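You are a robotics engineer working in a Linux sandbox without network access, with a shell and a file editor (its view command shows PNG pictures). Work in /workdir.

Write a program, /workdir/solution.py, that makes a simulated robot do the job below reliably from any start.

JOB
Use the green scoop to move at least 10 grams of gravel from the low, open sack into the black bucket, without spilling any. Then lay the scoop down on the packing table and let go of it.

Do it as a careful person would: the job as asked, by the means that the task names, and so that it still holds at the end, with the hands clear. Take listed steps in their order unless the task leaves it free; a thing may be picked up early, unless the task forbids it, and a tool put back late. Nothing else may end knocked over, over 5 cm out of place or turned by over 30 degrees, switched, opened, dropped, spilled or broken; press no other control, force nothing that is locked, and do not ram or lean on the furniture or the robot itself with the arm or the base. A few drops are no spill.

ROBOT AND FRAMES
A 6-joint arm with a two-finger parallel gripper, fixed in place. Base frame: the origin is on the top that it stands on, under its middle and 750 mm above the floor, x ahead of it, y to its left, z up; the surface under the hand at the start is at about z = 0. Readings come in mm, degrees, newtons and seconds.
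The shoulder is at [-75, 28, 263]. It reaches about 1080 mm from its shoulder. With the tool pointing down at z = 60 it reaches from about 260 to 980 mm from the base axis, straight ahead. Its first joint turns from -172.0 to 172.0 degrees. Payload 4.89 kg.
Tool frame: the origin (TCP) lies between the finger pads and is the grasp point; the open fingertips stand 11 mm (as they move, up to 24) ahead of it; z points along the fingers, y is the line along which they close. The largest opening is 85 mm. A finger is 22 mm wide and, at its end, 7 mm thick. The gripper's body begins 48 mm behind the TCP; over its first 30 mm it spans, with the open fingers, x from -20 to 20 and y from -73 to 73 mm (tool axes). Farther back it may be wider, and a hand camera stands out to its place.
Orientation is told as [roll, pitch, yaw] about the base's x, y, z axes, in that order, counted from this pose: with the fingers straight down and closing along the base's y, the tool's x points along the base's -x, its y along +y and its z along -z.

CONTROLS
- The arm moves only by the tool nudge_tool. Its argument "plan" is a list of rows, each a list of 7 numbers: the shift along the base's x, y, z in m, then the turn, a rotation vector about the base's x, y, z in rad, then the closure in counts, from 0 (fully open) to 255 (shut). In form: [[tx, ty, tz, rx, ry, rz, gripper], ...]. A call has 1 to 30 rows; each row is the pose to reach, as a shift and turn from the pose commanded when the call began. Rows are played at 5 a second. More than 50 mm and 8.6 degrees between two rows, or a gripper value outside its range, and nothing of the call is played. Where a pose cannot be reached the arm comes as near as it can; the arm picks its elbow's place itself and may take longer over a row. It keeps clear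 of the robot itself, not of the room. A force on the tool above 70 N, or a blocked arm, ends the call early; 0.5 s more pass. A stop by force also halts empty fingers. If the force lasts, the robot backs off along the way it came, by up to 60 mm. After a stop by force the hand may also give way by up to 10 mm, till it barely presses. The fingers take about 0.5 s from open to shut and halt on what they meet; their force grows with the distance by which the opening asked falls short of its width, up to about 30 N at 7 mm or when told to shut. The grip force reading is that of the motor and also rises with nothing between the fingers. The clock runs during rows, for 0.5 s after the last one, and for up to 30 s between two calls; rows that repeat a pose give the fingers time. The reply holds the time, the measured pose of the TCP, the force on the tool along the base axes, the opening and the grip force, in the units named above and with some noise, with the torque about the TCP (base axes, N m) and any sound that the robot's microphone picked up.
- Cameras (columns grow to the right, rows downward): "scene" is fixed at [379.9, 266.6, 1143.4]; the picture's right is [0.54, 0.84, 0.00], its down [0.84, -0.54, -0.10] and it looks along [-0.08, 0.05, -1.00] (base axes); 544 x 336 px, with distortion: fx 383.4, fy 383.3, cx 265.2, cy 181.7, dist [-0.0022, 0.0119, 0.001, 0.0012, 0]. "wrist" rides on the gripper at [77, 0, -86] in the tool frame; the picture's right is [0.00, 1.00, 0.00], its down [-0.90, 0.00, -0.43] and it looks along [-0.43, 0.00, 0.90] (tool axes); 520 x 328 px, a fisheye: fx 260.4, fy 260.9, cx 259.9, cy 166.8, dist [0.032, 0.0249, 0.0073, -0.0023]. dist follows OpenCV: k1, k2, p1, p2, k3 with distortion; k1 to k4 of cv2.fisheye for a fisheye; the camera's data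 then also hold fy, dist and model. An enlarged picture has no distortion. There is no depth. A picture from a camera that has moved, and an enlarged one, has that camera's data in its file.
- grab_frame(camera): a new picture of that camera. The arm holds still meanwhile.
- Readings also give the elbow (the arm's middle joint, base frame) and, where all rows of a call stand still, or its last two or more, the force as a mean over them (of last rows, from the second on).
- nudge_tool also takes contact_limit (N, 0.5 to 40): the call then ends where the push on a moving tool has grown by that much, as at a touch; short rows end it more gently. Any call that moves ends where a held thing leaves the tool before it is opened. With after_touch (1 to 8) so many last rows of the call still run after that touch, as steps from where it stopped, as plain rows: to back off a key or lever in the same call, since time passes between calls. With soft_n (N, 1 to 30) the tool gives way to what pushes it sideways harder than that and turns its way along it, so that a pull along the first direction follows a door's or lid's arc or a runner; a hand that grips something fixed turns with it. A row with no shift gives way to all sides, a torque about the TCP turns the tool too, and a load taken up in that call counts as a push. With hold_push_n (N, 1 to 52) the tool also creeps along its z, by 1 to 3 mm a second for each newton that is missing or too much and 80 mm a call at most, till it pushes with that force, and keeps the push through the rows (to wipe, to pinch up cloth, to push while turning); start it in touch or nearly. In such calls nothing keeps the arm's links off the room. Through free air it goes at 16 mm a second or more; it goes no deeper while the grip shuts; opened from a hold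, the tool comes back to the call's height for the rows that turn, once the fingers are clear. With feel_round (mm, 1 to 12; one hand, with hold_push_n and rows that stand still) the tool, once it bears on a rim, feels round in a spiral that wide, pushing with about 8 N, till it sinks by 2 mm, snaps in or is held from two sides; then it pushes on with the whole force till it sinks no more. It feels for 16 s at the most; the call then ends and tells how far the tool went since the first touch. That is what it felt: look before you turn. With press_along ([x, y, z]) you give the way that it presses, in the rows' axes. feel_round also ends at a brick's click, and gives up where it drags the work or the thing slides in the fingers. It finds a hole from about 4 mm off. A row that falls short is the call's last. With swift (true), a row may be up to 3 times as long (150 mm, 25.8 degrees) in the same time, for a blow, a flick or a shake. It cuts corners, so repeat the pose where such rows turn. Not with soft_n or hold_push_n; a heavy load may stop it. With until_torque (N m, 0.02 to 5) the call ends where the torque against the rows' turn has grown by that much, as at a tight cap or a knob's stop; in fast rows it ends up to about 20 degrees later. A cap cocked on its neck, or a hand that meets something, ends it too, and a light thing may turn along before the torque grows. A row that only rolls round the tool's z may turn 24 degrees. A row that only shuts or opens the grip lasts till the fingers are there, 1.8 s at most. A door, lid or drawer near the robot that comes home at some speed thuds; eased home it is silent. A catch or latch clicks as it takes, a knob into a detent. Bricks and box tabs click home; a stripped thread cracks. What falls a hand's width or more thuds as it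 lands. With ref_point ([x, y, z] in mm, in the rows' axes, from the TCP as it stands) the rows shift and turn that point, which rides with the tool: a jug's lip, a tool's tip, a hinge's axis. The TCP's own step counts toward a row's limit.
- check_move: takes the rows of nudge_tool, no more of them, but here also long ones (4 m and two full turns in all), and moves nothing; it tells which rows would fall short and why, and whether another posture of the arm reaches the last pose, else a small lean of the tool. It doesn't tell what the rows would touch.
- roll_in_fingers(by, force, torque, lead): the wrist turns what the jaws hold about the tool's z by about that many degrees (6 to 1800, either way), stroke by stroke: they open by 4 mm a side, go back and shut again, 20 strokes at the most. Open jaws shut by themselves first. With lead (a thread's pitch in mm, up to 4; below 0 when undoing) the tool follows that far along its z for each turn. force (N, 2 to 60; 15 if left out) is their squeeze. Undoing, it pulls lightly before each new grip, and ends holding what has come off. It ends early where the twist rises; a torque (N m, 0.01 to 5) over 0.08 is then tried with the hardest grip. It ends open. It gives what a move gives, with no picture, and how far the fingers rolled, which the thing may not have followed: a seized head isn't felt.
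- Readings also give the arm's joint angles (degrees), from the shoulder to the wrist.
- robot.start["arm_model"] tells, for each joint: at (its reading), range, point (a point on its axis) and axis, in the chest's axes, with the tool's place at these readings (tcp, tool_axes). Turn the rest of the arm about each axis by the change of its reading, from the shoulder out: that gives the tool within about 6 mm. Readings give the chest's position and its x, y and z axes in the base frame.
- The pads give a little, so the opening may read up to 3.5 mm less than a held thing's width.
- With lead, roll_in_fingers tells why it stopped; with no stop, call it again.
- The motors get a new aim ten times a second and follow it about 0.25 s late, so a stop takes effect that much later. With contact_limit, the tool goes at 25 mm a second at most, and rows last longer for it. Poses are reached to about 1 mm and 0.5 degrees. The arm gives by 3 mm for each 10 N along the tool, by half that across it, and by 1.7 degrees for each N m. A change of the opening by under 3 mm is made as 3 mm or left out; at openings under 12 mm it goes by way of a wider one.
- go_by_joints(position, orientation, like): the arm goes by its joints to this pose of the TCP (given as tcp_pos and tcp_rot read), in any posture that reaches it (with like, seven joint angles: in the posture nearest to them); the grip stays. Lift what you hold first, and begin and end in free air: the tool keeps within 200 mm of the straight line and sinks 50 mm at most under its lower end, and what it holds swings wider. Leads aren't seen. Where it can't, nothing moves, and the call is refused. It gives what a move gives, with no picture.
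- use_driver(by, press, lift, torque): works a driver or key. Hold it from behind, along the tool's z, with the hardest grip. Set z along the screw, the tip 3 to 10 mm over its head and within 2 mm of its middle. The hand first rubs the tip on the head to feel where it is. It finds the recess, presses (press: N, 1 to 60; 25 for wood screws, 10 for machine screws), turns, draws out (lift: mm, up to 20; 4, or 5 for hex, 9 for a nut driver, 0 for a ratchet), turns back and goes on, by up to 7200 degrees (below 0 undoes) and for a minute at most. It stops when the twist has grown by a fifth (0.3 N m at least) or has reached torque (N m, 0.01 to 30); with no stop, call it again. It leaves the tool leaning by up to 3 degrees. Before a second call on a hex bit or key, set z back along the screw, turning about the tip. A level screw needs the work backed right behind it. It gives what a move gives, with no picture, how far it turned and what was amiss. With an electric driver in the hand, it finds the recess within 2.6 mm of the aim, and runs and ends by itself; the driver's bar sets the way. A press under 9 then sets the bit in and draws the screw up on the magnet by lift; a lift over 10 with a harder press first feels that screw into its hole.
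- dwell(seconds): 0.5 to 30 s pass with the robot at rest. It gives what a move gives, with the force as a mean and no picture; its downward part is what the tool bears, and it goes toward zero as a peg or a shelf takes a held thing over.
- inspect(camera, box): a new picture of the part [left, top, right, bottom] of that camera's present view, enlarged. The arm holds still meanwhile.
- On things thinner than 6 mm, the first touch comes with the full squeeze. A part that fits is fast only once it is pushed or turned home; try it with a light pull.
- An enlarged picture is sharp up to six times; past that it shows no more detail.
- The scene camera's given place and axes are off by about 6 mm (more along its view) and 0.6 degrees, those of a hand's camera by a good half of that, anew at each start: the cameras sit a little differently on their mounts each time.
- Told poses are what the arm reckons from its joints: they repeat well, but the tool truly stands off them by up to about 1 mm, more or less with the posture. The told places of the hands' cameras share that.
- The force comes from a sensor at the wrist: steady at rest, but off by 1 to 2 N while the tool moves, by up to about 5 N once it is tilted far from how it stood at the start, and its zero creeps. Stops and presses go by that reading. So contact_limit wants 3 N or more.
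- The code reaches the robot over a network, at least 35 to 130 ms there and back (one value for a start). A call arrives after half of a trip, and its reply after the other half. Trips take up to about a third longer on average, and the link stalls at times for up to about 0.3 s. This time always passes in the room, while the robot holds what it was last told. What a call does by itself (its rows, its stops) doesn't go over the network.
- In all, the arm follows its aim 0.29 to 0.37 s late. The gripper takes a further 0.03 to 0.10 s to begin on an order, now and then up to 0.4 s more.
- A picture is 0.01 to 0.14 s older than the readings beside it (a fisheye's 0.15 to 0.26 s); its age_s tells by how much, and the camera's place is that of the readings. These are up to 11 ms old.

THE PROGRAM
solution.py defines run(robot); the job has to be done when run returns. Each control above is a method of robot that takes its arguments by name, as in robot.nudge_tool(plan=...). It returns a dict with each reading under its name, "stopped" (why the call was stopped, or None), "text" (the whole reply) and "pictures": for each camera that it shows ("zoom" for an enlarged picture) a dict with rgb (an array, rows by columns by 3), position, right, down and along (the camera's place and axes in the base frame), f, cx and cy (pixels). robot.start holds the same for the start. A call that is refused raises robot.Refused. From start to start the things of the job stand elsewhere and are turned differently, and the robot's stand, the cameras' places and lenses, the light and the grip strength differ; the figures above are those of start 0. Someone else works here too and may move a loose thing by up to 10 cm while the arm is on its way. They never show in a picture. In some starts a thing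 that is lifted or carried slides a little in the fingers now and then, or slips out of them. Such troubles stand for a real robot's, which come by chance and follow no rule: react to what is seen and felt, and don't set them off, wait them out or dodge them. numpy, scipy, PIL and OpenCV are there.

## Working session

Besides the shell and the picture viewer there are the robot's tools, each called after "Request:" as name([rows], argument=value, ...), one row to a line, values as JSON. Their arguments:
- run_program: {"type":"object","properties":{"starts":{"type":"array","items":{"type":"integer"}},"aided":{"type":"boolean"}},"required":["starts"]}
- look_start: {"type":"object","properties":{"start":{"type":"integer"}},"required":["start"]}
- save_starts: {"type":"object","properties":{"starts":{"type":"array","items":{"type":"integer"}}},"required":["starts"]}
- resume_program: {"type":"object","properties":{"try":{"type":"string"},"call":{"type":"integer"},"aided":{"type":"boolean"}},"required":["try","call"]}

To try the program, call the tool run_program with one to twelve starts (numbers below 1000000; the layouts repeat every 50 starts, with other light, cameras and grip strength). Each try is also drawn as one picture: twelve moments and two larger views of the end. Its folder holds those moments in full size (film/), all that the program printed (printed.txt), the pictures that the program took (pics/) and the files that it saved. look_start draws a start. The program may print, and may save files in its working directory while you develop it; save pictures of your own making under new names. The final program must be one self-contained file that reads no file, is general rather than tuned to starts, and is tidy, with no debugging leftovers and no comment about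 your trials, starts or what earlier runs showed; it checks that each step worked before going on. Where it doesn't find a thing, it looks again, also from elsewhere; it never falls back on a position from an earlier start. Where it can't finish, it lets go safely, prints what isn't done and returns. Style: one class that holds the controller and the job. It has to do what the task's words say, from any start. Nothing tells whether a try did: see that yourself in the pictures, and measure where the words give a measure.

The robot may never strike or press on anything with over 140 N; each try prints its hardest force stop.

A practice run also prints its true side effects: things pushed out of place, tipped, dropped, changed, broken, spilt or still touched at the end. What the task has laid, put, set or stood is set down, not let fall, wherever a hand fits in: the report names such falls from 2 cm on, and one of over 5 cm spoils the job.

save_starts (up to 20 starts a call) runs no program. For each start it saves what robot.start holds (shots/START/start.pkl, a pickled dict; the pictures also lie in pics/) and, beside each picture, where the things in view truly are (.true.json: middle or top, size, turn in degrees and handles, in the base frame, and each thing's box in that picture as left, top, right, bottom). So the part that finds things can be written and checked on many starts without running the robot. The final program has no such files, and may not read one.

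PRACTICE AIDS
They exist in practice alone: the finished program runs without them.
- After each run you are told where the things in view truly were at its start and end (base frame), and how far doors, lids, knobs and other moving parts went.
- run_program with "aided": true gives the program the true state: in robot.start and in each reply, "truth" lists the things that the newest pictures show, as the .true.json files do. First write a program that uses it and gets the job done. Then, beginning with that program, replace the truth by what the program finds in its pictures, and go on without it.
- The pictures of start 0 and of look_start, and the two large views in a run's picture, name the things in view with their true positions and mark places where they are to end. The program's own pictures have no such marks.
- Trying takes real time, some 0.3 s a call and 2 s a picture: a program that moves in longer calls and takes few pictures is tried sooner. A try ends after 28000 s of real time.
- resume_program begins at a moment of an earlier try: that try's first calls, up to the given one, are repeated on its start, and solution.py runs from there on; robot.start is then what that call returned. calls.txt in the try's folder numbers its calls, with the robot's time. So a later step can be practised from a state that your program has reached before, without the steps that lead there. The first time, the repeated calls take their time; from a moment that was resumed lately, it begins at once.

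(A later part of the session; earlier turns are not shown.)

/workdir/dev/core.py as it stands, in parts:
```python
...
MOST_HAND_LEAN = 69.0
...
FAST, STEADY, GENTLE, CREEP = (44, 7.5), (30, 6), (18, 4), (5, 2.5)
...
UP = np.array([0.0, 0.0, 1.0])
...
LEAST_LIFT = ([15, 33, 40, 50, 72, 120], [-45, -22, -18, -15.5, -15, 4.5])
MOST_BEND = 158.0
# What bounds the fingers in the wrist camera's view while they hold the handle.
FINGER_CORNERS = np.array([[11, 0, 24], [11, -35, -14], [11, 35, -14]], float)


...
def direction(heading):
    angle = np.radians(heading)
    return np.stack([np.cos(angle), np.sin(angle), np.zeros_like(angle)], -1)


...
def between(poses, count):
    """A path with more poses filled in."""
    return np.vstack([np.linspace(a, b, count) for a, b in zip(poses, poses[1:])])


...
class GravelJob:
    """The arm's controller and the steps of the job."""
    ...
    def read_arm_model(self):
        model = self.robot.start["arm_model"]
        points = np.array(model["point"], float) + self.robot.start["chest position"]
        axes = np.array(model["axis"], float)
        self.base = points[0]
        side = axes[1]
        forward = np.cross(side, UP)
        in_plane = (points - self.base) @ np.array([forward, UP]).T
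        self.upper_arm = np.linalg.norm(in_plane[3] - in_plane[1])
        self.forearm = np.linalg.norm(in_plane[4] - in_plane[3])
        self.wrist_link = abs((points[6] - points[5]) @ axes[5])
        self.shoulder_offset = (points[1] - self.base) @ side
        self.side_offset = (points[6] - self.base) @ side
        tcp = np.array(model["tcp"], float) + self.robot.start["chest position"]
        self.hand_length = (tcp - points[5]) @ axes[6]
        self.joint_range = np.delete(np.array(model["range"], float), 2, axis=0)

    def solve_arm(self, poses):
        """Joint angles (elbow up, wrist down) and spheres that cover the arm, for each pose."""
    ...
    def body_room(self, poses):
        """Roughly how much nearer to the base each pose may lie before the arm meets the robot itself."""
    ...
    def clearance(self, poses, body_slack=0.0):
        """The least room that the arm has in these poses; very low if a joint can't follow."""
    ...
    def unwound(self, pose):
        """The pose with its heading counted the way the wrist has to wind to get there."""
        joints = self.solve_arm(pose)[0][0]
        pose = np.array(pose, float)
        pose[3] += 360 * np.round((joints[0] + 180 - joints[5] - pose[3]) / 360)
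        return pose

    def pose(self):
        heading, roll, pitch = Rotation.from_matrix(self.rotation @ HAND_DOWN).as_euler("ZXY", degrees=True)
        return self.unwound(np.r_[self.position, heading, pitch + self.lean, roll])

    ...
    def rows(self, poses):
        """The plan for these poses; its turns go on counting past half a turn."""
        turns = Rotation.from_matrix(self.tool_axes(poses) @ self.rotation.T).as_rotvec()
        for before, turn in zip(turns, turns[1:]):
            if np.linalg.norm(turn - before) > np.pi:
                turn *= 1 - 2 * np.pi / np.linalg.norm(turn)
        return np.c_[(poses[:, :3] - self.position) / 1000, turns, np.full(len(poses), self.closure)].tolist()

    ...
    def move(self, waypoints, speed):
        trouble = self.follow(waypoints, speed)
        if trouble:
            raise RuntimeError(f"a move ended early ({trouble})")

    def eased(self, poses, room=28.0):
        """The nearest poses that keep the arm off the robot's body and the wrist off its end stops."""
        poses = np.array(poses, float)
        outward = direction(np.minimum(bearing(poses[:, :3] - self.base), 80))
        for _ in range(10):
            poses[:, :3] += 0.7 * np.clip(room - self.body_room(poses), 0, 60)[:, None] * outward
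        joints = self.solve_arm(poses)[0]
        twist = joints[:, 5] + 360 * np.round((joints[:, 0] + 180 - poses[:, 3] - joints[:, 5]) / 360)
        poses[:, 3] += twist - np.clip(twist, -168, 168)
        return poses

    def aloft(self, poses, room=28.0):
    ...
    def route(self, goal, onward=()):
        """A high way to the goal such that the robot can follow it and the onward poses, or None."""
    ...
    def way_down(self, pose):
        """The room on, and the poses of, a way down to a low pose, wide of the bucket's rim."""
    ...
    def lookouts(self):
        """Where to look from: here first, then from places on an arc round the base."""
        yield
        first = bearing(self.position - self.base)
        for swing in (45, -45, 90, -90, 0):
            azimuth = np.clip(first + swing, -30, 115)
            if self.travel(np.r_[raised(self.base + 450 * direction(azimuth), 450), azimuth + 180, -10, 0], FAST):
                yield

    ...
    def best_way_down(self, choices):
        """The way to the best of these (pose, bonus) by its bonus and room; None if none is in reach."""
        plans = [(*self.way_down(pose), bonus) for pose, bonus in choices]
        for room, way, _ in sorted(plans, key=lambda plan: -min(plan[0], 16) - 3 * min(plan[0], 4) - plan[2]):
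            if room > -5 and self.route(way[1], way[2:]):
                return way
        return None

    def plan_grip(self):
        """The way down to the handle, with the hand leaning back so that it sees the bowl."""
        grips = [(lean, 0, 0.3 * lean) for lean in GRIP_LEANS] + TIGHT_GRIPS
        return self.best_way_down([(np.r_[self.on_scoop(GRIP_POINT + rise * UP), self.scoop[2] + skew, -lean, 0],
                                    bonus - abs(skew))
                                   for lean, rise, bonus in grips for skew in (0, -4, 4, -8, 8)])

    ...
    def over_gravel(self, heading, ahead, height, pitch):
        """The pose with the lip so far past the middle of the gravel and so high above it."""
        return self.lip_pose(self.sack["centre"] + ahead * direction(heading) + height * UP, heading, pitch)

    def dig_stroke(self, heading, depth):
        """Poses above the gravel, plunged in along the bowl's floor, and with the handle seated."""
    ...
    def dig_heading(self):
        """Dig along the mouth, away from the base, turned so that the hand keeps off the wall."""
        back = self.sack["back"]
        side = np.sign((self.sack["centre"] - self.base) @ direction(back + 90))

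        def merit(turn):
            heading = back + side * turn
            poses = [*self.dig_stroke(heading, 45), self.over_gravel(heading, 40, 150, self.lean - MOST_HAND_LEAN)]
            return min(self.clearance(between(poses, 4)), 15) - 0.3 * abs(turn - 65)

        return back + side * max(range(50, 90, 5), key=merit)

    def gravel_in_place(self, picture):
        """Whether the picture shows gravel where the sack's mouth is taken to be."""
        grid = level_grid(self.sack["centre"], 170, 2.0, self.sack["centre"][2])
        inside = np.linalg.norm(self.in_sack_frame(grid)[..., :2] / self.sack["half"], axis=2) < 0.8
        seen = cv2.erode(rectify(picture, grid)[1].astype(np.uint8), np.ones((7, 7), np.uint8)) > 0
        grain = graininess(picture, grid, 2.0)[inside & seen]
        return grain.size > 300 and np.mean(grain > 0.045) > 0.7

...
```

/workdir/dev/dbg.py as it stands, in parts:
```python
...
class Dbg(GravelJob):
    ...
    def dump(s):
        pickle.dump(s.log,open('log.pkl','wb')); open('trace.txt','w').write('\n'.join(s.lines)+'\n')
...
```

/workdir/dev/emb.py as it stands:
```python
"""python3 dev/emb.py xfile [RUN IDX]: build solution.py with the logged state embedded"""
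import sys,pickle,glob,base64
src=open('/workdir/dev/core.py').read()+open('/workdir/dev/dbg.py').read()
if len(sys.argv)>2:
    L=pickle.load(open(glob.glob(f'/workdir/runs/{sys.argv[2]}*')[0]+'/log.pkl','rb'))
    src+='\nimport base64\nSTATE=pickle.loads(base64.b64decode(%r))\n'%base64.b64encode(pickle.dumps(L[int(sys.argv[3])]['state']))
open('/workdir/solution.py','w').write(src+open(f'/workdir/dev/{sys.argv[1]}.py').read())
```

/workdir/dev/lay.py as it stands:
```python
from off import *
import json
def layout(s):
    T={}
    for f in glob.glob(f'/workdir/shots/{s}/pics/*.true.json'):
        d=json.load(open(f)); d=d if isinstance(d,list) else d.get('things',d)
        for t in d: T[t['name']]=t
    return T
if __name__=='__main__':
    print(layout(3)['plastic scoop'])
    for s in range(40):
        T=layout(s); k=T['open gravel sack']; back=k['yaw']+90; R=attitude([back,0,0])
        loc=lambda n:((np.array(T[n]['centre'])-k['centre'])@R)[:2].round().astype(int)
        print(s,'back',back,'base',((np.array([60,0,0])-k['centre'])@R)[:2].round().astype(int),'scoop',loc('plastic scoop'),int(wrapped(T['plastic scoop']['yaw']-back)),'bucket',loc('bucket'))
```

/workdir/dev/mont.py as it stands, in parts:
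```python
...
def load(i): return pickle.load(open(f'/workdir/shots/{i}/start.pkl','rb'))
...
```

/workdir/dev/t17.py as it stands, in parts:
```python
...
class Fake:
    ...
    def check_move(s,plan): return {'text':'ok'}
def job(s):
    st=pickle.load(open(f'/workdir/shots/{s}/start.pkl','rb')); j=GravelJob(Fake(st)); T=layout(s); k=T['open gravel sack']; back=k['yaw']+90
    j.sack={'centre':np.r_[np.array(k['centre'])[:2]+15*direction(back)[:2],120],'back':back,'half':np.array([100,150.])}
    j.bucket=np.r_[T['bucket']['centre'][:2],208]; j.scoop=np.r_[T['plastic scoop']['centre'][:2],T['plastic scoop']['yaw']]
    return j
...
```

View /workdir/runs/039_start47/film.png

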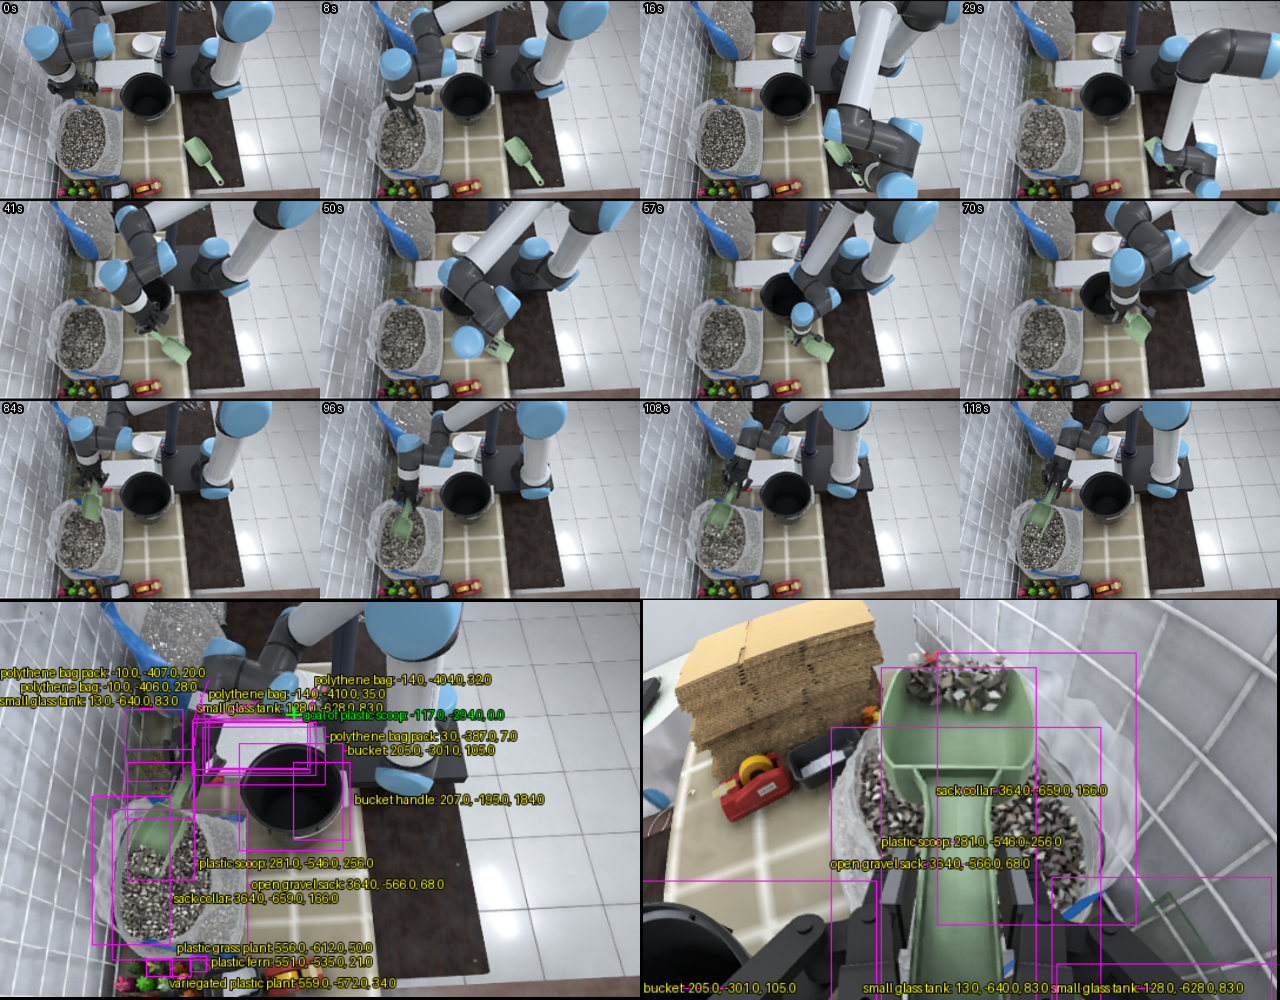

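```bash
cd /workdir && ls dev/x*.py; grep -l check_move dev/x*.py; cat dev/x10.py; echo ----; cat dev/x11.py; echo ---; grep -h "^check" runs/*/trace.txt | cut -c1-420 | sed 's/[0-9]\+/N/g' | sort | uniq -c | sort -rn | head -8; python3 - <<'EOF'
import pickle
st=pickle.load(open('/workdir/shots/47/start.pkl','rb'))
print(st['arm_model']); print(st.keys())
EOF
grep -n "nudge" runs/039_start47/calls.txt | sed -n 22,34p
```

```text
dev/x1.py
dev/x10.py
dev/x11.py
dev/x12.py
dev/x13.py
dev/x2.py
dev/x3.py
dev/x4.py
dev/x5.py
dev/x6.py
dev/x7.py
dev/x8.py
dev/x9.py
dev/x1.py
dev/x5.py
dev/x6.py
LAY={0: ([577.1479524246262, 457.87541308177197, 122.0], 1.2014706503310622, [98.26482105556863, 149.1734635208771], [210.0, 348.0, 208.0], [120.41683344097645, 568.341330254595, -4.473212719423034]), 2: ([575.7873180143835, 505.14023855463955, 126.5], 1.8827827619019504, [99.14977138053612, 147.1337600945616], [307.0, 360.0, 208.0], [96.67872522568754, 597.2779053028092, 131.4590438455639]), 3: ([580.4733602699454, 461.7750648071715, 117.5], 1.1567630070771509, [98.8244646465678, 148.8343095810196], [301.0, 309.0, 208.0], [100.0741370995233, 504.51484727563, 266.1375935098042]), 4: ([582.1656063396395, 414.6707684580613, 119.0], 1.1058093635286523, [99.71191946785798, 153.2450369510695], [268.0, 288.0, 208.0], [106.3959123904223, 500.9494333175804, 71.47922159998998]), 6: ([583.1647852263517, 409.04026282273935, 114.5], 0.74720425550507, [98.7551482627957, 149.26881586354028], [304.0, 258.0, 208.0], [112.7253190094981, 503.8991023934937, -89.40010984851793]), 7: ([585.9868402864173, 461.1985015620248, 119.0], 3.645890618498958, [100.75523843181232, 153.24132061842153], [268.0, 360.0, 208.0], [196.06796307946735, 576.7898828538674, -2.033812761519536]), 23: ([583.080920757556, 511.44615651720994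, 126.5], 1.892315851979722, [98.7576364538951, 149.4126971847488], [265.0, 378.0, 208.0], [181.66116313455228, 562.6011335340095, 175.46201309652156]), 26: ([586.9587487205373, 510.7719681992176, 117.5], 1.6280281189183703, [100.3454227884045, 151.80381088094796], [247.0, 381.0, 208.0], [57.71945532077121, 496.7579823794978, 77.06442291569827]), 28: ([584.5003477989296, 460.0374913050267, 125.0], 0.2384623620310144, [98.7216132353159, 152.18382440035384], [271.0, 330.0, 208.0], [97.6844326911679, 598.484626420892, -57.27757463254938]), 37: ([737.1643398198662, -85.83016166215616, 113.0], -42.68513334011264, [99.04109000409292, 150.3102119188429], [438.0, 24.0, 208.0], [361.2557147161314, 307.3811400612437, 246.3949896436183])}

def run(robot):
    j=Dbg(robot); j.rise(); bad=0; n_=0
    for n,(c,back,half,b,sc) in LAY.items():
        j.sack=dict(centre=np.array(c),back=np.float64(back),half=np.array(half)); j.bucket=np.array(b); j.scoop=np.array(sc)
        for lean,gx in ((44,-42),(58,-57),(66,-62),(76,-76)):
            j.lean=lean; j.grip_point=np.array([gx,0,35.]); out=[]; n_+=1
            h=j.dig_heading(); across=30*np.sign(wrapped(h-back)); pitch=max(lean-25,0)
            nose=max(lean-MOST_HAND_LEAN,-12); up=[j.over_gravel(h,35,150,nose),j.over_gravel(h,20,165,max(nose,0))]
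            if lean<70:
                if not j.route(j.view_pose(j.sack['centre'],330+2*pitch,[h,pitch,0],(across,-3))): out.append('view')
                if not j.route(j.over_gravel(h,20,165,0),[*j.dig_stroke(h,58),j.over_gravel(h,50,-50,34),j.over_gravel(h,45,55,18),*up]): out.append('dig')
            elif not j.route(j.over_gravel(h,45,55,18),up): out.append('up')
            try:
                ph,roll=j.plan_pour(); bottom=np.r_[j.bucket[:2],8.]
                if not any(j.route(j.view_pose(bottom,LOOK_HEIGHT,[ph+sw,lean-25,r],(r,-5))) for sw in (0,30,-30) for r in (35,-35)): out.append('check')
            except RuntimeError: out.append('pour')
            try: j.plan_rest()
            except RuntimeError: out.append('rest')
            if out: bad+=1; print(n,lean,out)
    print('cases',n_,'bad',bad); j.dump()
----
def run(robot):
    j=Dbg.restore(robot,STATE)
    j.track_scoop()
    try: j.run()
    finally: j.dump(); print('\n'.join(l[:120] for l in j.lines if l.startswith(('track','gravel','check'))),j.delivered)
---
    441 check would fall short: row N (row N: the arm would meet the robot's body; short by N.N mm and N.N degrees; another posture of the arm reaches the last pose)
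    110 check would fall short: row N, N, N, N, N, N, N, N, N, N, N, N, N, N, N, N, N, N (row N: the arm would meet the robot's body; short by N.N mm and N.N degrees; another posture of the arm reaches the last pose)
     98 check would fall short: row N, N, N (row N: the arm would meet the robot's body; short by N.N mm and N.N degrees; another posture of the arm reaches the last pose)
     97 check would fall short: row N, N, N, N (row N: the arm would meet the robot's body; short by N.N mm and N.N degrees; another posture of the arm reaches the last pose)
     85 check would fall short: row N, N (row N: the arm would meet the robot's body; short by N.N mm and N.N degrees; another posture of the arm reaches the last pose)
     46 check every row is in reach
     36 check would fall short: row N, N, N, N, N, N, N, N, N, N, N, N, N, N, N, N, N, N, N (row N: the arm would meet the robot's body; short by N.N mm and N.N degrees; another posture of the arm reaches the last pose)
     36 check would fall short: row N, N, N, N, N, N, N (row N: the arm would meet the robot's body; short by N.N mm and N.N degrees; another posture of the arm reaches the last pose)
{'at': [-78.65, 9.39, 0.0, 84.4, 93.79, 90.0, -78.64], 'range': [[-170.0, 170.0], [-95.0, 112.0], [0.0, 0.0], [2.0, 164.0], [-66.0, 273.0], [-170.0, 170.0], [-175.0, 175.0]], 'point': [[60.0, 0.0, 0.0], [195.3, 27.2, 0.0], [195.3, 27.2, 0.0], [80.5, -66.6, 419.3], [157.5, -450.1, 393.4], [282.0, -425.1, 393.4], [301.7, -523.1, 293.4]], 'axis': [[0.0, 0.0, 1.0], [0.9804, 0.1969, 0.0], [0.0, 0.0, 0.0], [0.9804, 0.1969, 0.0], [-0.9804, -0.1969, 0.0], [-0.1969, 0.9804, 0.0], [-0.0001, 0.0, -1.0]], 'slides': [False, False, False, False, False, False, False], 'tcp': [301.7, -523.1, 151.4], 'tool_axes': [[-1.0, 0.0001, 0.0001],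 [0.0001, 1.0, 0.0], [-0.0001, 0.0, -1.0]]}
dict_keys(['stopped', 'text', 't', 'tcp_pos', 'tcp_rot', 'wrist_force', 'wrist_torque', 'opening', 'grasp_force', 'joint angles', 'elbow', 'chest position', 'chest axes', 'pictures', 'arm_model'])
50:50 64.0 s nudge_tool
52:52 66.5 s nudge_tool
53:53 70.1 s nudge_tool
56:56 74.2 s nudge_tool
59:59 77.8 s nudge_tool
60:60 81.5 s nudge_tool
62:62 83.7 s nudge_tool
63:63 88.5 s nudge_tool
64:64 90.7 s nudge_tool
66:66 93.6 s nudge_tool
68:68 96.4 s nudge_tool
70:70 99.6 s nudge_tool
72:72 102.2 s nudge_tool
```

```bash
cd /workdir && cat dev/x5.py; echo ----; cat dev/x6.py; grep -h "^check" runs/*/trace.txt | grep -v "another posture\|every row" | cut -c1-420 | sed 's/[0-9]\+/N/g' | sort | uniq -c | sort -rn | head -8
```

```text
def run(robot):
    j=GravelJob(robot); rng=np.random.default_rng(0); out=[]
    for k in range(500):
        az=rng.uniform(10,110); r=rng.uniform(250,520); z=rng.uniform(150,480)
        p=np.r_[(j.base+r*direction(az))[:2],z,az+rng.uniform(20,340),rng.choice([0,0,-25,-55,-40,20,50]),0]
        J=j.solve_arm(p)[0][0]
        if abs(J[5])>170 or J[4]<15: continue
        far=p.copy(); far[:2]=(j.base+620*direction(az))[:2]; far[2]=380
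        way=[*j.crossing(j.pose(),far),p]
        t=robot.check_move(plan=j.rows(np.array(way)))['text']
        out.append((p,J,t))
    pickle.dump((j.base,out),open('probe.pkl','wb'))
----
import re
def run(robot):
    j=GravelJob(robot); rng=np.random.default_rng(int(abs(robot.start['tcp_pos'][0]*10))); out=[]
    for k in range(420):
        az=rng.uniform(-10,125); z=rng.choice([34,100,170,240,310,380,450]); pitch=rng.choice([0,0,0,-10,-25,-55,-40,20,50,70])
        h=az+rng.choice([rng.uniform(20,340),rng.uniform(-60,60),rng.uniform(-60,60)])
        line=np.array([np.r_[(j.base+r*direction(az))[:2],z,h,pitch,0] for r in np.linspace(560,220,23)])
        J=j.solve_arm(line)[0]
        ok=(np.abs(J[:,5])<172)&(J[:,4]>12)&(J[:,4]<168)&(np.abs(J[:,5]-J[0,5])<120)
        n=int(np.argmin(ok)) if not ok.all() else len(ok)
        if n<8: continue
        line=line[:n]
        a=j.pose(); b=j.unwound(line[0]); b[2]=380
        if abs(a[3]-b[3])>240: continue
        way=np.linspace(a,b,7)[1:]
        d=way[:,:2]-j.base[:2]; r=np.linalg.norm(d,axis=1,keepdims=True); way[:,:2]=j.base[:2]+d/r*np.maximum(r,540)
        t=robot.check_move(plan=j.rows(np.vstack([way,line])))['text']
        out.append((line,j.solve_arm(line)[0],t))
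    pickle.dump((j.base,out,robot.start['arm_model']),open('probe.pkl','wb'))
     17 check would fall short: row N (row N: the arm would meet the robot's body; short by N.N mm and N.N degrees; no clear posture reaches the last pose from here; it does with the tool turned by [N.N, N.N, N.N] degrees about the base axes)
      1 check would fall short: row N, N, N, N, N, N, N, N, N, N, N, N, N, N, N, N, N (row N: the arm would meet the robot's body; short by N.N mm and N.N degrees; no clear posture reaches the last pose from here; it does with the tool turned by [N.N, N.N, N.N] degrees about the base axes)
```

```bash
cd /workdir && cat > dev/x14.py <<'EOF'
import re
def run(robot):
    j=GravelJob(robot); rng=np.random.default_rng(5); out=[]
    j.move([np.r_[(j.base+560*direction(-10.))[:2],420,170,0,0]],FAST)
    def first_bad(poses):
        t=robot.check_move(plan=j.rows(np.array(poses)))['text']
        m=re.search(r'fall short: row (\d+)',t)
        return (int(m.group(1))-1 if m else None),t
    for k in range(330):
        r=rng.uniform(330,800); z=rng.choice([34,100,170,240,240,310,310,380,450]); pitch=rng.choice([0,0,-10,-25,-55,-68,-40,20,50,70]); rel=rng.uniform(30,330)
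        at=lambda az: np.r_[(j.base+r*direction(np.float64(az)))[:2],z,az+rel,pitch,0]
        J=j.solve_arm(at(-10))[0][0]
        if abs(J[5])>168 or not 15<J[4]<160 or not 12<J[2]<156 or j.body_room(at(-10)[None])[0]<5: continue
        lead=list(np.linspace(j.pose(),j.unwound(at(-10)),5)[1:])
        if abs(lead[-1][3]-j.pose()[3])>120: 
            j.move([np.r_[(j.base+560*direction(-10.))[:2],420,lead[-1][3],0,0]],FAST); lead=list(np.linspace(j.pose(),j.unwound(at(-10)),5)[1:])
        azs=np.linspace(-15,-135,25)
        i,t=first_bad(lead+[at(a) for a in azs])
        if i is None: out.append((at(azs[-1]),None,t)); continue
        if i<5: out.append((None,at(-10),t)); continue
        a0,a1=azs[i-5],azs[i-4]; coarse=[at(a) for a in np.linspace(-15,a0,8)]; fine=np.linspace(a0,a1,18)[1:]
        i,t=first_bad(lead+coarse+[at(a) for a in fine])
        if i is None or i<12: continue
        out.append((at(fine[i-13] if i>12 else a0),at(fine[i-12]),t))
    pickle.dump(out,open('probe.pkl','wb')); print(len(out))
EOF
python3 dev/emb.py x14
```

```text
(no output)
```

Request:
run_program(starts=[47], aided=true)

```text
start 47: the program ran to its end; ended at 886 s after 749 calls; force stops 0; side effects: none; picture: runs/040_start47/film.png
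truly, at the start (base frame, mm): plastic scoop middle [486.0, -42.0, 21.0], turned -151.0 degrees; open gravel sack middle [364.0, -566.0, 68.0], turned -180.0 degrees; bucket middle [210.0, -300.0, 105.0], turned -180.0 degrees; packing table top top [-117.0, -294.0, 0.0], turned 180.0 degrees; sack collar middle [364.0, -659.0, 166.0], its own corners [[516.0, -567.0, 131.0], [214.0, -566.0, 131.0], [282.0, -694.0, 226.0], [464.0, -692.0, 211.0]], 18% lying open; small glass tank middle [128.0, -628.0, 83.0], turned 180.0 degrees; bucket handle middle [210.0, -194.0, 184.0], turned to 93.0 degrees (shut 93.0, open -93.0); right upper flap middle [688.0, -482.0, 200.0], turned to 0.4 degrees (shut 90.0, open 0.0); right far flap middle [688.0, -528.0, 197.0], turned to 0.0 degrees (shut 90.0, open 0.0)
truly, at the end (base frame, mm): plastic scoop middle [486.0, -42.0, 21.0], turned -151.0 degrees; open gravel sack middle [364.0, -566.0, 68.0], turned -180.0 degrees; bucket middle [210.0, -300.0, 105.0], turned -180.0 degrees; packing table top top [-117.0, -294.0, 0.0], turned 180.0 degrees; right near flap middle [686.0, -320.0, 200.0], turned to 0.1 degrees (shut 90.0, open 0.0); box near wall middle [758.0, -319.0, 200.0], turned to -0.0 degrees (shut 0.0, open 90.0); right lower flap middle [687.0, -366.0, 197.0], turned to 0.0 degrees (shut 90.0, open 0.0); top flat box middle [758.0, -365.0, 197.0], turned -179.0 degrees; left near flap middle [830.0, -318.0, 200.0], turned to 0.1 degrees (shut 90.0, open 0.0); left lower flap middle [830.0, -364.0, 197.0], turned to 0.0 degrees (shut 90.0, open 0.0); flat cardboard box middle [755.0, -423.0, 192.0], turned 179.0 degrees; flat cardboard box middle [758.0, -420.0, 186.0], turned -179.0 degrees; twisted tape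 scrap middle [668.0, -165.0, 3.0], turned 158.0 degrees; flat cardboard box middle [758.0, -418.0, 179.0], turned -180.0 degrees; flat cardboard box middle [758.0, -417.0, 173.0], turned -179.0 degrees; flat cardboard box middle [754.0, -415.0, 167.0], turned 180.0 degrees
truly, parts that move: bucket handle turns from 93 (shut) to -93 (open) degrees: 93 at the start, 93 to 93 on the way, 93 at the end; right upper flap turns from 90 (shut) to 0 (open) degrees: 0.4 at the start, 0.4 to 0.4 on the way, 0.4 at the end; right far flap turns from 90 (shut) to 0 (open) degrees: 0 at the start, 0 to 0 on the way, 0 at the end; right near flap turns from 90 (shut) to 0 (open) degrees: 0.1 at the start, 0.1 to 0.1 on the way, 0.1 at the end; box near wall turns from 0 (shut) to 90 (open) degrees: -0 at the start, -0 to -0 on the way, -0 at the end; right lower flap turns from 90 (shut) to 0 (open) degrees: 0 at the start, 0 to 0 on the way, 0 at the end; left near flap turns from 90 (shut) to 0 (open) degrees: 0.1 at the start, 0.1 to 0.1 on the way, 0.1 at the end; tape roll turns from 0 (shut) to 360 (open) degrees: -0 at the start, -0 to -0 on the way, -0 at the end
303
```

```bash
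cd /workdir && cp dev/core.py solution.py && cd dev && cat > t50.py <<'EOF'
from t17 import *
out=pickle.load(open('/workdir/runs/040_start47/probe.pkl','rb'))
j=job(47)
print('base',j.base,j.upper_arm,j.forearm,j.side_offset,j.shoulder_offset)
print('free',sum(o[1] is None for o in out),'early',sum(o[0] is None for o in out))
B=[o for o in out if o[0] is not None and o[1] is not None]
P=np.array([(o[0]+o[1])/2 for o in B]); J=j.solve_arm(P)[0]
for k in np.argsort(J[:,1])[::4]: print(J[k].round(1),P[k].round())
for o in out:
    if o[1] is None: print('free',j.solve_arm(o[0])[0][0].round())
EOF
python3 t50.py | head -120
```

```text
base [ 59.9   0.  262.9] 424.99757521044756 392.00125808227966 133.96428999999998 138.0038
free 18 early 6
[-152.3  -40.8  148.7  153.1   66.1  -21.8] [-118. -355.  380.   60.   50.    0.]
[-109.   -25.3  108.6   74.1   72.1 -117.6] [ 169. -323.  450.  187.   20.    0.]
[-108.2  -21.1  127.   105.9   90.   -99.3] [  86. -350.  310.  171.    0.    0.]
[-110.2  -18.8  142.9   94.4   47.8 -130.4] [ 274. -276.  240.  188.   50.    0.]
[-107.   -13.4  134.9  125.1   80.7  111.9] [ 123. -386.  240.  -39.  -10.    0.]
[-110.3  -10.3  148.5  188.    86.3   -3.1] [  49. -459.  310.   75.   50.    0.]
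[-109.9   -9.6  147.4  185.7  106.6   14.5] [ -26. -428.  310.   48.   50.    0.]
[-115.2   -5.4   94.6   89.1   90.   -53. ] [ -11. -466.  450.  118.    0.    0.]
[-114.    -4.7  111.2  125.3   97.    19.8] [ -53. -511.  380.   45.   20.    0.]
[-110.9   -2.3  123.9  121.6   90.   -30.3] [  36. -437.  240.   99.    0.    0.]
[-114.9    0.1  110.2  110.3   90.    61.8] [ -16. -481.  310.    3.    0.    0.]
[-112.8    1.3  125.5   91.6   51.9 -138.8] [ 207. -382.  240.  193.   50.    0.]
[-115.     2.1  119.5  121.6   90.   112.8] [  -8. -464.  240.  -48.    0.    0.]
[-115.1    2.7  116.9  140.3  104.3 -146.9] [-101. -518.  310.  209.  -25.    0.]
[-114.9    4.   106.1  110.1   90.   -65.7] [ -28. -508.  310.  131.    0.    0.]
[-110.5    5.1  132.4  136.7  140.    91.1] [-128. -357.  240.  -21.   50.    0.]
[-115.1    5.9  115.1   55.3   56.2 -165.9] [ 202. -329.  310.  209.   70.    0.]
[-114.7    7.4   79.9   79.1   84.2   34.9] [ -10. -531.  450.   30.  -10.    0.]
[-114.9    9.2  128.8  158.    54.6  122.2] [ 102. -561.  240.  -51.  -40.    0.]
[-114.8   11.7  116.4   92.1   45.1   44.2] [ 179. -468.  240.    6.  -55.    0.]
[-106.9   12.3  143.4  154.8   65.    87.8] [ 184. -402.  100.  -15.  -25.    0.]
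[-114.8   13.   106.8  119.8   90.  -156.4] [ -43. -542.  240.  222.    0.    0.]
[-114.5   14.4  117.6   97.3   68.8   27.6] [ 116. -411.  170.   31.  -40.    0.]
[-111.    15.5  103.5  119.1   90.   -39.9] [ -15. -567.  240.  109.    0.    0.]
[-111.5   16.6  118.5   92.9   60.1 -151.2] [ 175. -402.  170.  208.   50.    0.]
[-109.6   17.4   99.6   53.1  121.6  -14.4] [ -46. -318.  310.  105.  -68.    0.]
[-108.9   18.    71.9   91.1  115.   -92.7] [-114. -604.  450.  164.  -25.    0.]
[-108.7   18.5   77.9   96.4   90.    25.9] [ -14. -634.  380.   45.    0.    0.]
[-109.    18.7   88.1  106.8   90.    -6.5] [ -12. -622.  310.   78.    0.    0.]
[-106.4   19.5  147.9  151.5   70.5   49.4] [ 192. -311.   34.   21.  -25.    0.]
[-109.6   19.9  124.9  144.8   90.    13. ] [  29. -488.  100.   57.    0.    0.]
[-109.1   21.4  124.9  143.4   70.2  -98.6] [ 113. -506.  100.  169.   20.    0.]
[-109.1   21.8   61.4   74.2   94.4  -26.2] [ -30. -613.  450.   97.  -10.    0.]
[-109.    22.5   93.2  105.2  107.1  122.1] [ -68. -561.  240.  -50.   20.    0.]
[-108.9   22.8  120.1  142.9   90.     9. ] [  24. -518.  100.   62.    0.    0.]
[-108.8   23.1  119.6  142.7   90.   120.5] [  24. -521.  100.  -49.    0.    0.]
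[-108.9   24.3  128.3  167.1  103.9   43. ] [ -34. -508.  100.   26.   20.    0.]
[-110.3   25.    58.5   83.5   90.   -54.9] [ -47. -674.  450.  125.    0.    0.]
[-109.3   25.7  113.8  128.    73.6 -125.8] [  88. -530.  100.  195.   20.    0.]
[-108.9   26.7  132.5  159.2   90.  -104.9] [  47. -450.   34.  176.    0.    0.]
[-108.3   27.4  144.6  219.6  107.8   15.6] [ -37. -482.  170.   48.   50.    0.]
[-111.4   28.4   63.8   92.2   90.   118.7] [ -68. -695.  380.  -50.    0.    0.]
[-111.7   29.3   87.3  121.3  139.8   83.9] [-235. -605.  310.  -18.   50.    0.]
[-112.1   30.3   80.1   95.3  103.3  139.6] [-100. -601.  240.  -70.   20.    0.]
[-112.    30.7   60.2   90.9   90.   -27.8] [ -82. -708.  380.   96.    0.    0.]
[-112.4   31.6   91.3  122.9   90.    38.7] [ -64. -654.  170.   29.    0.    0.]
[-110.8   32.3  133.5  176.9   73.3  -55.7] [  85. -508.   34.  127.   20.    0.]
[-112.8   32.9   46.4   79.4   90.   100.3] [ -94. -712.  450.  -33.    0.    0.]
[-113.1   33.6   71.6  118.7   75.1  -47. ] [ -59. -781.  310.  116.   20.    0.]
[-113.4   34.9   74.4  109.3   90.  -128. ] [-101. -708.  240.  195.    0.    0.]
[-113.9   35.4  108.1  163.    94.6   12.7] [-100. -645.  100.   53.   20.    0.]
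[-114.2   36.2  100.7  100.9   27.6   50.7] [ 159. -630.  170.   -7.  -68.    0.]
[-114.4   37.3   57.5   65.2   41.3   52.9] [  77. -728.  380.   -1.  -55.    0.]
[-114.6   37.8   77.   109.2  129.7  -81.4] [-250. -626.  240.  149.  -40.    0.]
[-116.3   38.8  111.2   95.6   80.9    6.4] [  70. -368.   34.   53.  -55.    0.]
[-115.7   39.7   45.1   90.5  129.7  -98.8] [-297. -694.  450.  161.  -40.    0.]
[-116.5   40.4   76.   116.4   90.    79.6] [-144. -710.  170.  -16.    0.    0.]
[-117.3   40.8  101.   141.9   90.  -136.8] [-106. -612.   34.  199.    0.    0.]
[-117.    41.2   82.7  104.9  156.6  -69.4] [-323. -555.  240.  145.  -68.    0.]
[-117.3   41.9   56.9  104.9  114.3 -104.5] [-274. -721.  310.  166.  -25.    0.]
[-118.    42.6   60.6   45.    45.5   23.4] [  58. -650.  310.   13.  -68.    0.]
[-120.2   43.3  104.6  191.5  127.6 -147.4] [-306. -602.  170.  192.  -55.    0.]
[-119.6   44.3   58.3  102.5   90.  -130.1] [-209. -744.  240.  190.    0.    0.]
[-121.1   44.8   88.3  152.8   23.4  111.3] [  -3. -794.  240.  -39.  -68.    0.]
[-122.4   45.2   98.1  147.7  139.9   84.3] [-330. -519.  100.  -29.   50.    0.]
[-123.3   46.2   88.    66.2   88.9    0.4] [ -45. -411.  100.   55.  -68.    0.]
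[-126.6   48.3   80.6  143.9  138.3   70.3] [-431. -583.  170.  -24.   50.    0.]
[-150.    51.9   51.2   78.9   44.8 -122.4] [-426. -633.  240.  142.   50.    0.]
[-150.    56.4   16.7   45.9   59.5   44.6] [-438. -584.  380.  -22.  -40.    0.]
[-64.9  59.8 131.2 256.  125.9  15.3] [ 270. -467.  100.   77.   70.    0.]
free [-145.   57.   52.   85.   93.   -7.]
free [-149.   69.   51.   52.   90.    0.]
free [-147.   53.   61.   89.   88.    5.]
free [-136.   51.   23.   10.  120.  -14.]
free [-141.   68.   31.   77.  101.  -25.]
free [-142.   54.   99.  223.  100.    4.]
free [-132.   57.   41.   72.  134.  125.]
free [-145.   56.   70.  125.   90.   83.]
free [-143.   68.   21.   22.  103.   -5.]
free [-148.   74.   25.   44.   86.    3.]
free [-131.   61.   95.  211.  140. -152.]
free [-134.   58.   54.   47.  127.  164.]
free [-147.   55.   67.   97.   89.    2.]
free [-132.   51.   53.   67.  135.  -44.]
free [-129.   64.   67.   81.  148.  144.]
free [-139.   59.   99.  205.  109.   17.]
free [-131.   72.   83.  209.  140. -152.]
free [-136.   57.  122.  244.  121. -166.]
```

```bash
cd /workdir/dev && cat > t51.py <<'EOF'
from t17 import *
out=pickle.load(open('/workdir/runs/040_start47/probe.pkl','rb'))
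j=job(47)
B=[o for o in out if o[0] is not None and o[1] is not None]
P=np.array([(o[0]+o[1])/2 for o in B]); J=j.solve_arm(P)[0]
for k in np.argsort(-J[:,0])[:16]: print(J[k].round(1),P[k].round(),B[k][2][:150].replace('\n',' '))
print('early')
for o in out:
    if o[0] is None: print(j.solve_arm(o[1])[0][0].round(),o[1].round(),o[2][:130])
print('stalled',); j.lean=0; print(j.solve_arm(np.r_[222.1,-520,264.2,-24.5,-61.8,0])[0])
L=LOG('039_start47')
for i,l in enumerate(L):
    b=[t for t in l['truth'] or [] if t['name']=='bucket']
    print(i,l['tag'],l['reading']['t'],b and b[0]['centre'],end=' | ')
EOF
python3 t51.py
```

```text
[-47.8  59.7 142.5 250.8  76.7 -11.4] [ 511. -214.   34.  150.   50.    0.] would fall short: row 14, 15, 16, 17, 18, 19, 20, 21, 22, 23, 24, 25, 26, 27, 28, 29 (row 14: the arm would meet the robot's body; short by 4.0 mm and
[-64.9  59.8 131.2 256.  125.9  15.3] [ 270. -467.  100.   77.   70.    0.] would fall short: row 15, 16, 17, 18, 19, 20, 21, 22, 23, 24, 25, 26, 27, 28, 29 (row 15: the arm would meet the robot's body; short by 4.0 mm and 0.0
[-106.3   27.2  149.9  198.1  124.9 -123.9] [ -50. -362.  100.  191.  -40.    0.] would fall short: row 19, 20, 21, 22, 23, 24, 25, 26, 27, 28, 29 (row 19: the arm would meet the robot's body; short by 3.0 mm and 0.0 degrees; no cle
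[-106.4   19.5  147.9  151.5   70.5   49.4] [ 192. -311.   34.   21.  -25.    0.] would fall short: row 19, 20, 21, 22, 23, 24, 25, 26, 27, 28, 29 (row 19: the arm would meet the robot's body; short by 3.0 mm and 1.0 degrees; no cle
[-106.4   20.3  149.1  169.5   90.    79.9] [  98. -344.   34.   -6.    0.    0.] would fall short: row 25, 26, 27, 28, 29 (row 25: the arm would meet the robot's body; short by 4.0 mm and 1.0 degrees; no clear posture reaches the l
[-106.5   -9.8  136.6  128.2   35.    91.6] [ 281. -425.  310.  -17.  -55.    0.] would fall short: row 21, 22, 23, 24, 25, 26, 27, 28, 29 (row 21: the arm would meet the robot's body; short by 4.0 mm and 0.0 degrees; no clear postu
[-106.5   -2.8  137.5  134.6   90.   -96. ] [  86. -381.  170.  169.    0.    0.] would fall short: row 16, 17, 18, 19, 20, 21, 22, 23, 24, 25, 26, 27, 28, 29 (row 16: the arm would meet the robot's body; short by 5.0 mm and 1.0 deg
[-106.5  -18.8  114.1  119.4   97.2 -164.2] [  33. -454.  450.  236.  -25.    0.] would fall short: row 24, 25, 26, 27, 28, 29 (row 24: the arm would meet the robot's body; short by 4.0 mm and 1.0 degrees; no clear posture reaches t
[-106.6  -13.3  133.   106.2   68.7   56.6] [ 190. -339.  240.   14.  -25.    0.] would fall short: row 26, 27, 28, 29 (row 26: the arm would meet the robot's body; short by 3.0 mm and 0.0 degrees; no clear posture reaches the last 
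[-106.9   12.3  143.4  154.8   65.    87.8] [ 184. -402.  100.  -15.  -25.    0.] would fall short: row 22, 23, 24, 25, 26, 27, 28, 29 (row 22: the arm would meet the robot's body; short by 4.0 mm and 1.0 degrees; no clear posture r
[-107.   -13.4  134.9  125.1   80.7  111.9] [ 123. -386.  240.  -39.  -10.    0.] would fall short: row 15, 16, 17, 18, 19, 20, 21, 22, 23, 24, 25, 26, 27, 28, 29 (row 15: the arm would meet the robot's body; short by 3.0 mm and 0.0
[-107.1    6.3  140.4  126.4  158.6  111.7] [-123. -284.  240.  -25.   70.    0.] would fall short: row 22, 23, 24, 25, 26, 27, 28, 29 (row 22: the arm would meet the robot's body; short by 3.0 mm and 1.0 degrees; no clear posture r
[-107.1   -6.8  129.7  126.6   80.7  111.9] [ 110. -428.  240.  -39.  -10.    0.] would fall short: row 24, 25, 26, 27, 28, 29 (row 24: the arm would meet the robot's body; short by 5.0 mm and 1.0 degrees; no clear posture reaches t
[-107.1  -13.2  135.4  162.9   26.8  -46.1] [ 282. -467.  450.  145.   70.    0.] would fall short: row 28, 29 (row 28: the arm would meet the robot's body; short by 5.0 mm and 1.0 degrees; no clear posture reaches the last pose fro
[-107.1    2.8  138.2  138.8   35.    87.3] [ 271. -444.  240.  -16.  -55.    0.] would fall short: row 28, 29 (row 28: the arm would meet the robot's body; short by 5.0 mm and 1.0 degrees; no clear posture reaches the last pose fro
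[-107.1   15.7  144.2  173.6  104.8   46.3] [  11. -405.  100.   25.   20.    0.] would fall short: row 19, 20, 21, 22, 23, 24, 25, 26, 27, 28, 29 (row 19: the arm would meet the robot's body; short by 4.0 mm and 1.0 degrees; no cle
early
[-48.  63. 141. 261.  40. -26.] [570. -90. 100. 187.  70.   0.] would fall short: row 5, 6, 7, 8, 9, 10, 11, 12, 13, 14, 15, 16, 17, 18, 19, 20, 21, 22, 23, 24, 25, 26, 27, 28, 29 (row 5: the ar
[ -3.  36. 100. 182. 151.  41.] [ 730. -118.  310.  108.   70.    0.] would fall short: row 4, 5, 6, 7, 8, 9, 10, 11, 12, 13, 14, 15, 16, 17, 18, 19, 20, 21, 22, 23, 24, 25, 26, 27, 28, 29 (row 4: the
[  1.  27. 141. 210. 153.  45.] [483. -75. 240. 110.  70.   0.] would fall short: row 4, 5, 6, 7, 8, 9, 10, 11, 12, 13, 14, 15, 16, 17, 18, 19, 20, 21, 22, 23, 24, 25, 26, 27, 28, 29 (row 4: the
[  -3.   14.  107.  163.  150. -136.] [ 646. -103.  450.  288.  -68.    0.] would fall short: row 4, 5, 6, 7, 8, 9, 10, 11, 12, 13, 14, 15, 16, 17, 18, 19, 20, 21, 22, 23, 24, 25, 26, 27, 28, 29 (row 4: the
[ -1.  30. 107. 124. 159. 104.] [618. -98. 240.  85.  70.   0.] would fall short: row 4, 5, 6, 7, 8, 9, 10, 11, 12, 13, 14, 15, 16, 17, 18, 19, 20, 21, 22, 23, 24, 25, 26, 27, 28, 29 (row 4: the
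[ -2.  60.  95. 157. 158. -92.] [ 693. -112.   34.  269.  -68.    0.] would fall short: row 4, 5, 6, 7, 8, 9, 10, 11, 12, 13, 14, 15, 16, 17, 18, 19, 20, 21, 22, 23, 24, 25, 26, 27, 28, 29 (row 4: the
stalled
[[-112.3    9.8  132.6  146.5   28.3   94.7]]
0 survey 1.6 [210.0, -300.0, 105.0] | 1 survey 1.6 [210.0, -300.0, 105.0] | 2 survey 5.5 [210.0, -300.0, 105.0] | 3 survey 8.5 [210.0, -300.0, 105.0] | 4 survey 10.6 [210.0, -300.0, 105.0] | 5 take_scoop 10.6 [210.0, -300.0, 105.0] | 6 take_scoop 15.4 [210.0, -300.0, 105.0] | 7 take_scoop 15.4 [210.0, -300.0, 105.0] | 8 take_scoop 19.6 [210.0, -300.0, 105.0] | 9 take_scoop 22.1 [210.0, -300.0, 105.0] | 10 take_scoop 24.8 [210.0, -300.0, 105.0] | 11 take_scoop 28.9 [210.0, -300.0, 105.0] | 12 take_scoop 34.5 [210.0, -300.0, 105.0] | 13 take_scoop 44.7 [210.0, -300.0, 105.0] | 14 take_scoop 49.1 [210.0, -300.0, 105.0] | 15 take_scoop 54.7 [210.0, -300.0, 105.0] | 16 take_scoop 57.1 [210.0, -300.0, 105.0] | 17 take_scoop 59.9 [205.0, -301.0, 105.0] | 18 take_scoop 64.0 [205.0, -301.0, 105.0] | 19 take_scoop 70.1 [205.0, -301.0, 105.0] | 20 fill_scoop 74.2 [205.0, -301.0, 105.0] | 21 dig 81.5 [205.0, -301.0, 105.0] | 22 dig 90.7 [205.0, -301.0, 105.0] | 23 dig 93.6 [205.0, -301.0, 105.0] | 24 dig 96.4 [205.0, -301.0, 105.0] | 25 dig 99.6 [205.0, -301.0, 105.0] | 
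```

```bash
cd /workdir && python3 - <<'EOF'
s=open('dev/core.py').read()
def rep(old,new):
    global s
    assert s.count(old)==1,old
    s=s.replace(old,new)
rep('''MOST_BEND = 158.0
''','''MOST_BEND = 158.0
# Joint 1 can swing no farther to the right than this, for the post on the robot's base plate.
LEAST_SWING = -106.0
''')
rep('''        self.joint_range = np.delete(np.array(model["range"], float), 2, axis=0)
''','''        self.joint_range = np.delete(np.array(model["range"], float), 2, axis=0)
        self.joint_range[0, 0] = LEAST_SWING
''')
rep('''        """The nearest poses that keep the arm off the robot's body and the wrist off its end stops."""
''','''        """The nearest poses that keep the arm off the robot's body and post, and the wrist off its end stops."""
''')
rep('''        poses[:, 3] += twist - np.clip(twist, -168, 168)
        return poses
''','''        spin = np.maximum(LEAST_SWING + 5 - joints[:, 0], 0)
        poses[:, :3] = self.base + Rotation.from_rotvec(np.outer(spin, UP), degrees=True).apply(poses[:, :3] - self.base)
        poses[:, 3] += spin + twist - np.clip(twist, -168, 168)
        return poses
''')
rep('''        """Dig along the mouth, away from the base, turned so that the hand keeps off the wall."""
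''','''        """Dig along the mouth, if possible away from the base, turned so that the hand keeps off the wall."""
''')
rep('''            return min(self.clearance(between(poses, 4)), 15) - 0.3 * abs(turn - 65)

        return back + side * max(range(50, 90, 5), key=merit)
''','''            return min(self.clearance(between(poses, 4)), 15) - 0.3 * abs(turn - 65)

        return back + side * max([*range(50, 90, 5), *range(-50, -90, -5)], key=merit)
''')
rep('''            azimuth = np.clip(first + swing, -30, 115)
''','''            azimuth = np.clip(first + swing, -75, 115)
''')
open('dev/core.py','w').write(s)
EOF
cd dev && cat > t52.py <<'EOF'
from t17 import *
for s in range(50):
    j=job(s); way=j.plan_grip(); room=j.way_down(way[-1])[0] if way is not None else None
    o=f'{s} grip lean {-way[-1,4]:.0f} room {room:.0f} |' if way is not None else f'{s} none |'
    back=j.sack['back']; side=np.sign((j.sack['centre']-j.base)@direction(back+90))
    for lean,gx in ((10,-46),(25,-46),(44,-52),(58,-62),(66,-66)):
        j.lean=lean; j.grip_point=np.array([gx,0,34.]); h=j.dig_heading()
        def clr(h): return j.clearance(between([*j.dig_stroke(h,45),j.over_gravel(h,40,150,j.lean-MOST_HAND_LEAN)],4))
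        o+=f' {(h-back)*side:.0f}:{clr(h):.0f}'
    if s in(0,2,4,6,7,23,26,37,45,47) or room is None or room<8 or ' -' in o.split('|')[1]: print(o)
EOF
python3 t52.py
```

```text
0 grip lean 25 room 9 | 65:-14 65:18 65:36 65:40 65:44
1 grip lean -0 room 3 | 75:-14 70:8 70:22 65:31 65:44
2 grip lean -0 room 3 | 70:-14 70:17 65:22 65:38 65:44
4 grip lean 25 room 8 | 65:-14 65:18 65:31 65:40 65:44
6 grip lean 25 room 172 | 75:-14 75:2 70:16 65:34 65:44
7 grip lean -0 room 5 | 65:-14 65:18 65:36 65:40 65:44
10 grip lean 18 room 2 | 75:-14 70:9 70:23 65:32 65:44
17 grip lean -0 room 3 | 75:-14 70:8 70:22 65:31 65:44
22 grip lean -0 room 4 | 75:-14 70:9 70:23 65:32 65:44
23 grip lean 18 room 4 | 65:-14 65:18 65:36 65:40 65:44
26 grip lean 10 room 17 | 65:-14 65:18 65:36 65:40 65:44
32 grip lean 25 room 4 | 75:-14 75:1 70:15 65:33 65:44
35 grip lean -0 room 4 | 70:-14 70:17 65:22 65:38 65:44
37 grip lean 25 room 38 | 70:-14 70:16 65:19 65:40 65:44
40 grip lean -0 room 3 | 75:-14 70:8 70:22 65:31 65:44
42 grip lean -0 room 4 | 75:-14 75:2 70:16 65:34 65:44
45 grip lean 25 room 16 | 75:-14 75:5 70:15 65:31 65:44
46 grip lean -0 room 5 | 65:-14 65:18 65:36 65:40 65:44
47 grip lean 25 room 181 | 60:-47 -55:18 -50:53 -50:64 -50:70
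```

```bash
cd /workdir && grep -l "DONE slide_into_open" runs/*/trace.txt; python3 - <<'EOF'
s=open('dev/core.py').read()
def rep(old,new):
    global s
    assert s.count(old)==1,old
    s=s.replace(old,new)
a=s.index('        def merit(turn):'); b=s.index('    def gravel_in_place')
s=s[:a]+'''        def sweep(turn):
            heading = back + side * turn
            lifted = np.r_[self.sack["centre"] - 170 * direction(heading) + 145 * UP,
                           heading, self.lean - MOST_HAND_LEAN, 0]
            return np.array([*self.dig_stroke(heading, 45), lifted])

        def merit(turn):
            return min(self.clearance(between(sweep(turn), 4)), 15) - 0.3 * abs(abs(turn) - 65) - 25 * (turn < 0)

        for turn in sorted([*range(50, 90, 5), *range(-50, -90, -5)], key=merit, reverse=True):
            if merit(turn) > -40 and self.route(sweep(turn)[0], sweep(turn)[1:]):
                return back + side * turn
        raise RuntimeError("the arm cannot dig in the sack")

'''+s[b:]
rep('''        poses[:, :3] = self.base + Rotation.from_rotvec(np.outer(spin, UP), degrees=True).apply(poses[:, :3] - self.base)
''','''        swung = Rotation.from_rotvec(np.outer(spin, UP), degrees=True)
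        poses[:, :3] = self.base + swung.apply(poses[:, :3] - self.base)
''')
rep('if room > -5 and self.route','if room > -2 and self.route')
open('dev/core.py','w').write(s)
EOF
cd dev && sed -i 's/def clr(h): .*/def clr(h): return j.clearance(between([*j.dig_stroke(h,45),np.r_[j.sack["centre"]-170*direction(h)+145*UP,h,j.lean-69,0]],4))/' t52.py && python3 t52.py
```

```text
runs/026_start18/trace.txt
0 grip lean 25 room 9 | 65:19 65:24 65:36 65:40 65:44
1 grip lean -0 room 3 | 65:19 65:24 65:36 65:40 65:43
2 grip lean -0 room 3 | 65:19 65:21 65:36 65:40 65:44
4 grip lean 25 room 8 | 65:19 65:24 65:36 65:40 65:44
6 grip lean 25 room 172 | 65:19 65:24 65:36 65:40 65:44
7 grip lean -0 room 5 | 65:19 65:24 65:36 65:40 65:44
10 grip lean 18 room 2 | 65:19 65:24 65:36 65:40 65:44
17 grip lean -0 room 3 | 65:19 65:24 65:36 65:40 65:43
22 grip lean -0 room 4 | 65:19 65:24 65:36 65:40 65:44
23 grip lean 18 room 4 | 65:19 65:21 65:36 65:40 65:44
26 grip lean 10 room 17 | 65:19 65:21 65:36 65:40 65:44
32 grip lean 25 room 4 | 65:19 65:24 65:36 65:40 65:44
35 grip lean -0 room 4 | 65:19 65:21 65:36 65:40 65:44
37 grip lean 25 room 38 | 65:19 65:24 65:36 65:40 65:44
40 grip lean -0 room 3 | 65:19 65:24 65:36 65:40 65:43
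42 grip lean -0 room 4 | 65:19 65:24 65:36 65:40 65:44
45 grip lean 25 room 16 | 65:19 65:24 65:36 65:40 65:44
46 grip lean -0 room 5 | 65:19 65:21 65:36 65:40 65:44
47 grip lean 25 room 181 | -65:19 -65:24 -65:36 -65:40 -65:44
```

```bash
cd /workdir && python3 dev/emb.py full && awk 'length>120' dev/core.py
```

```text
(no output)
```

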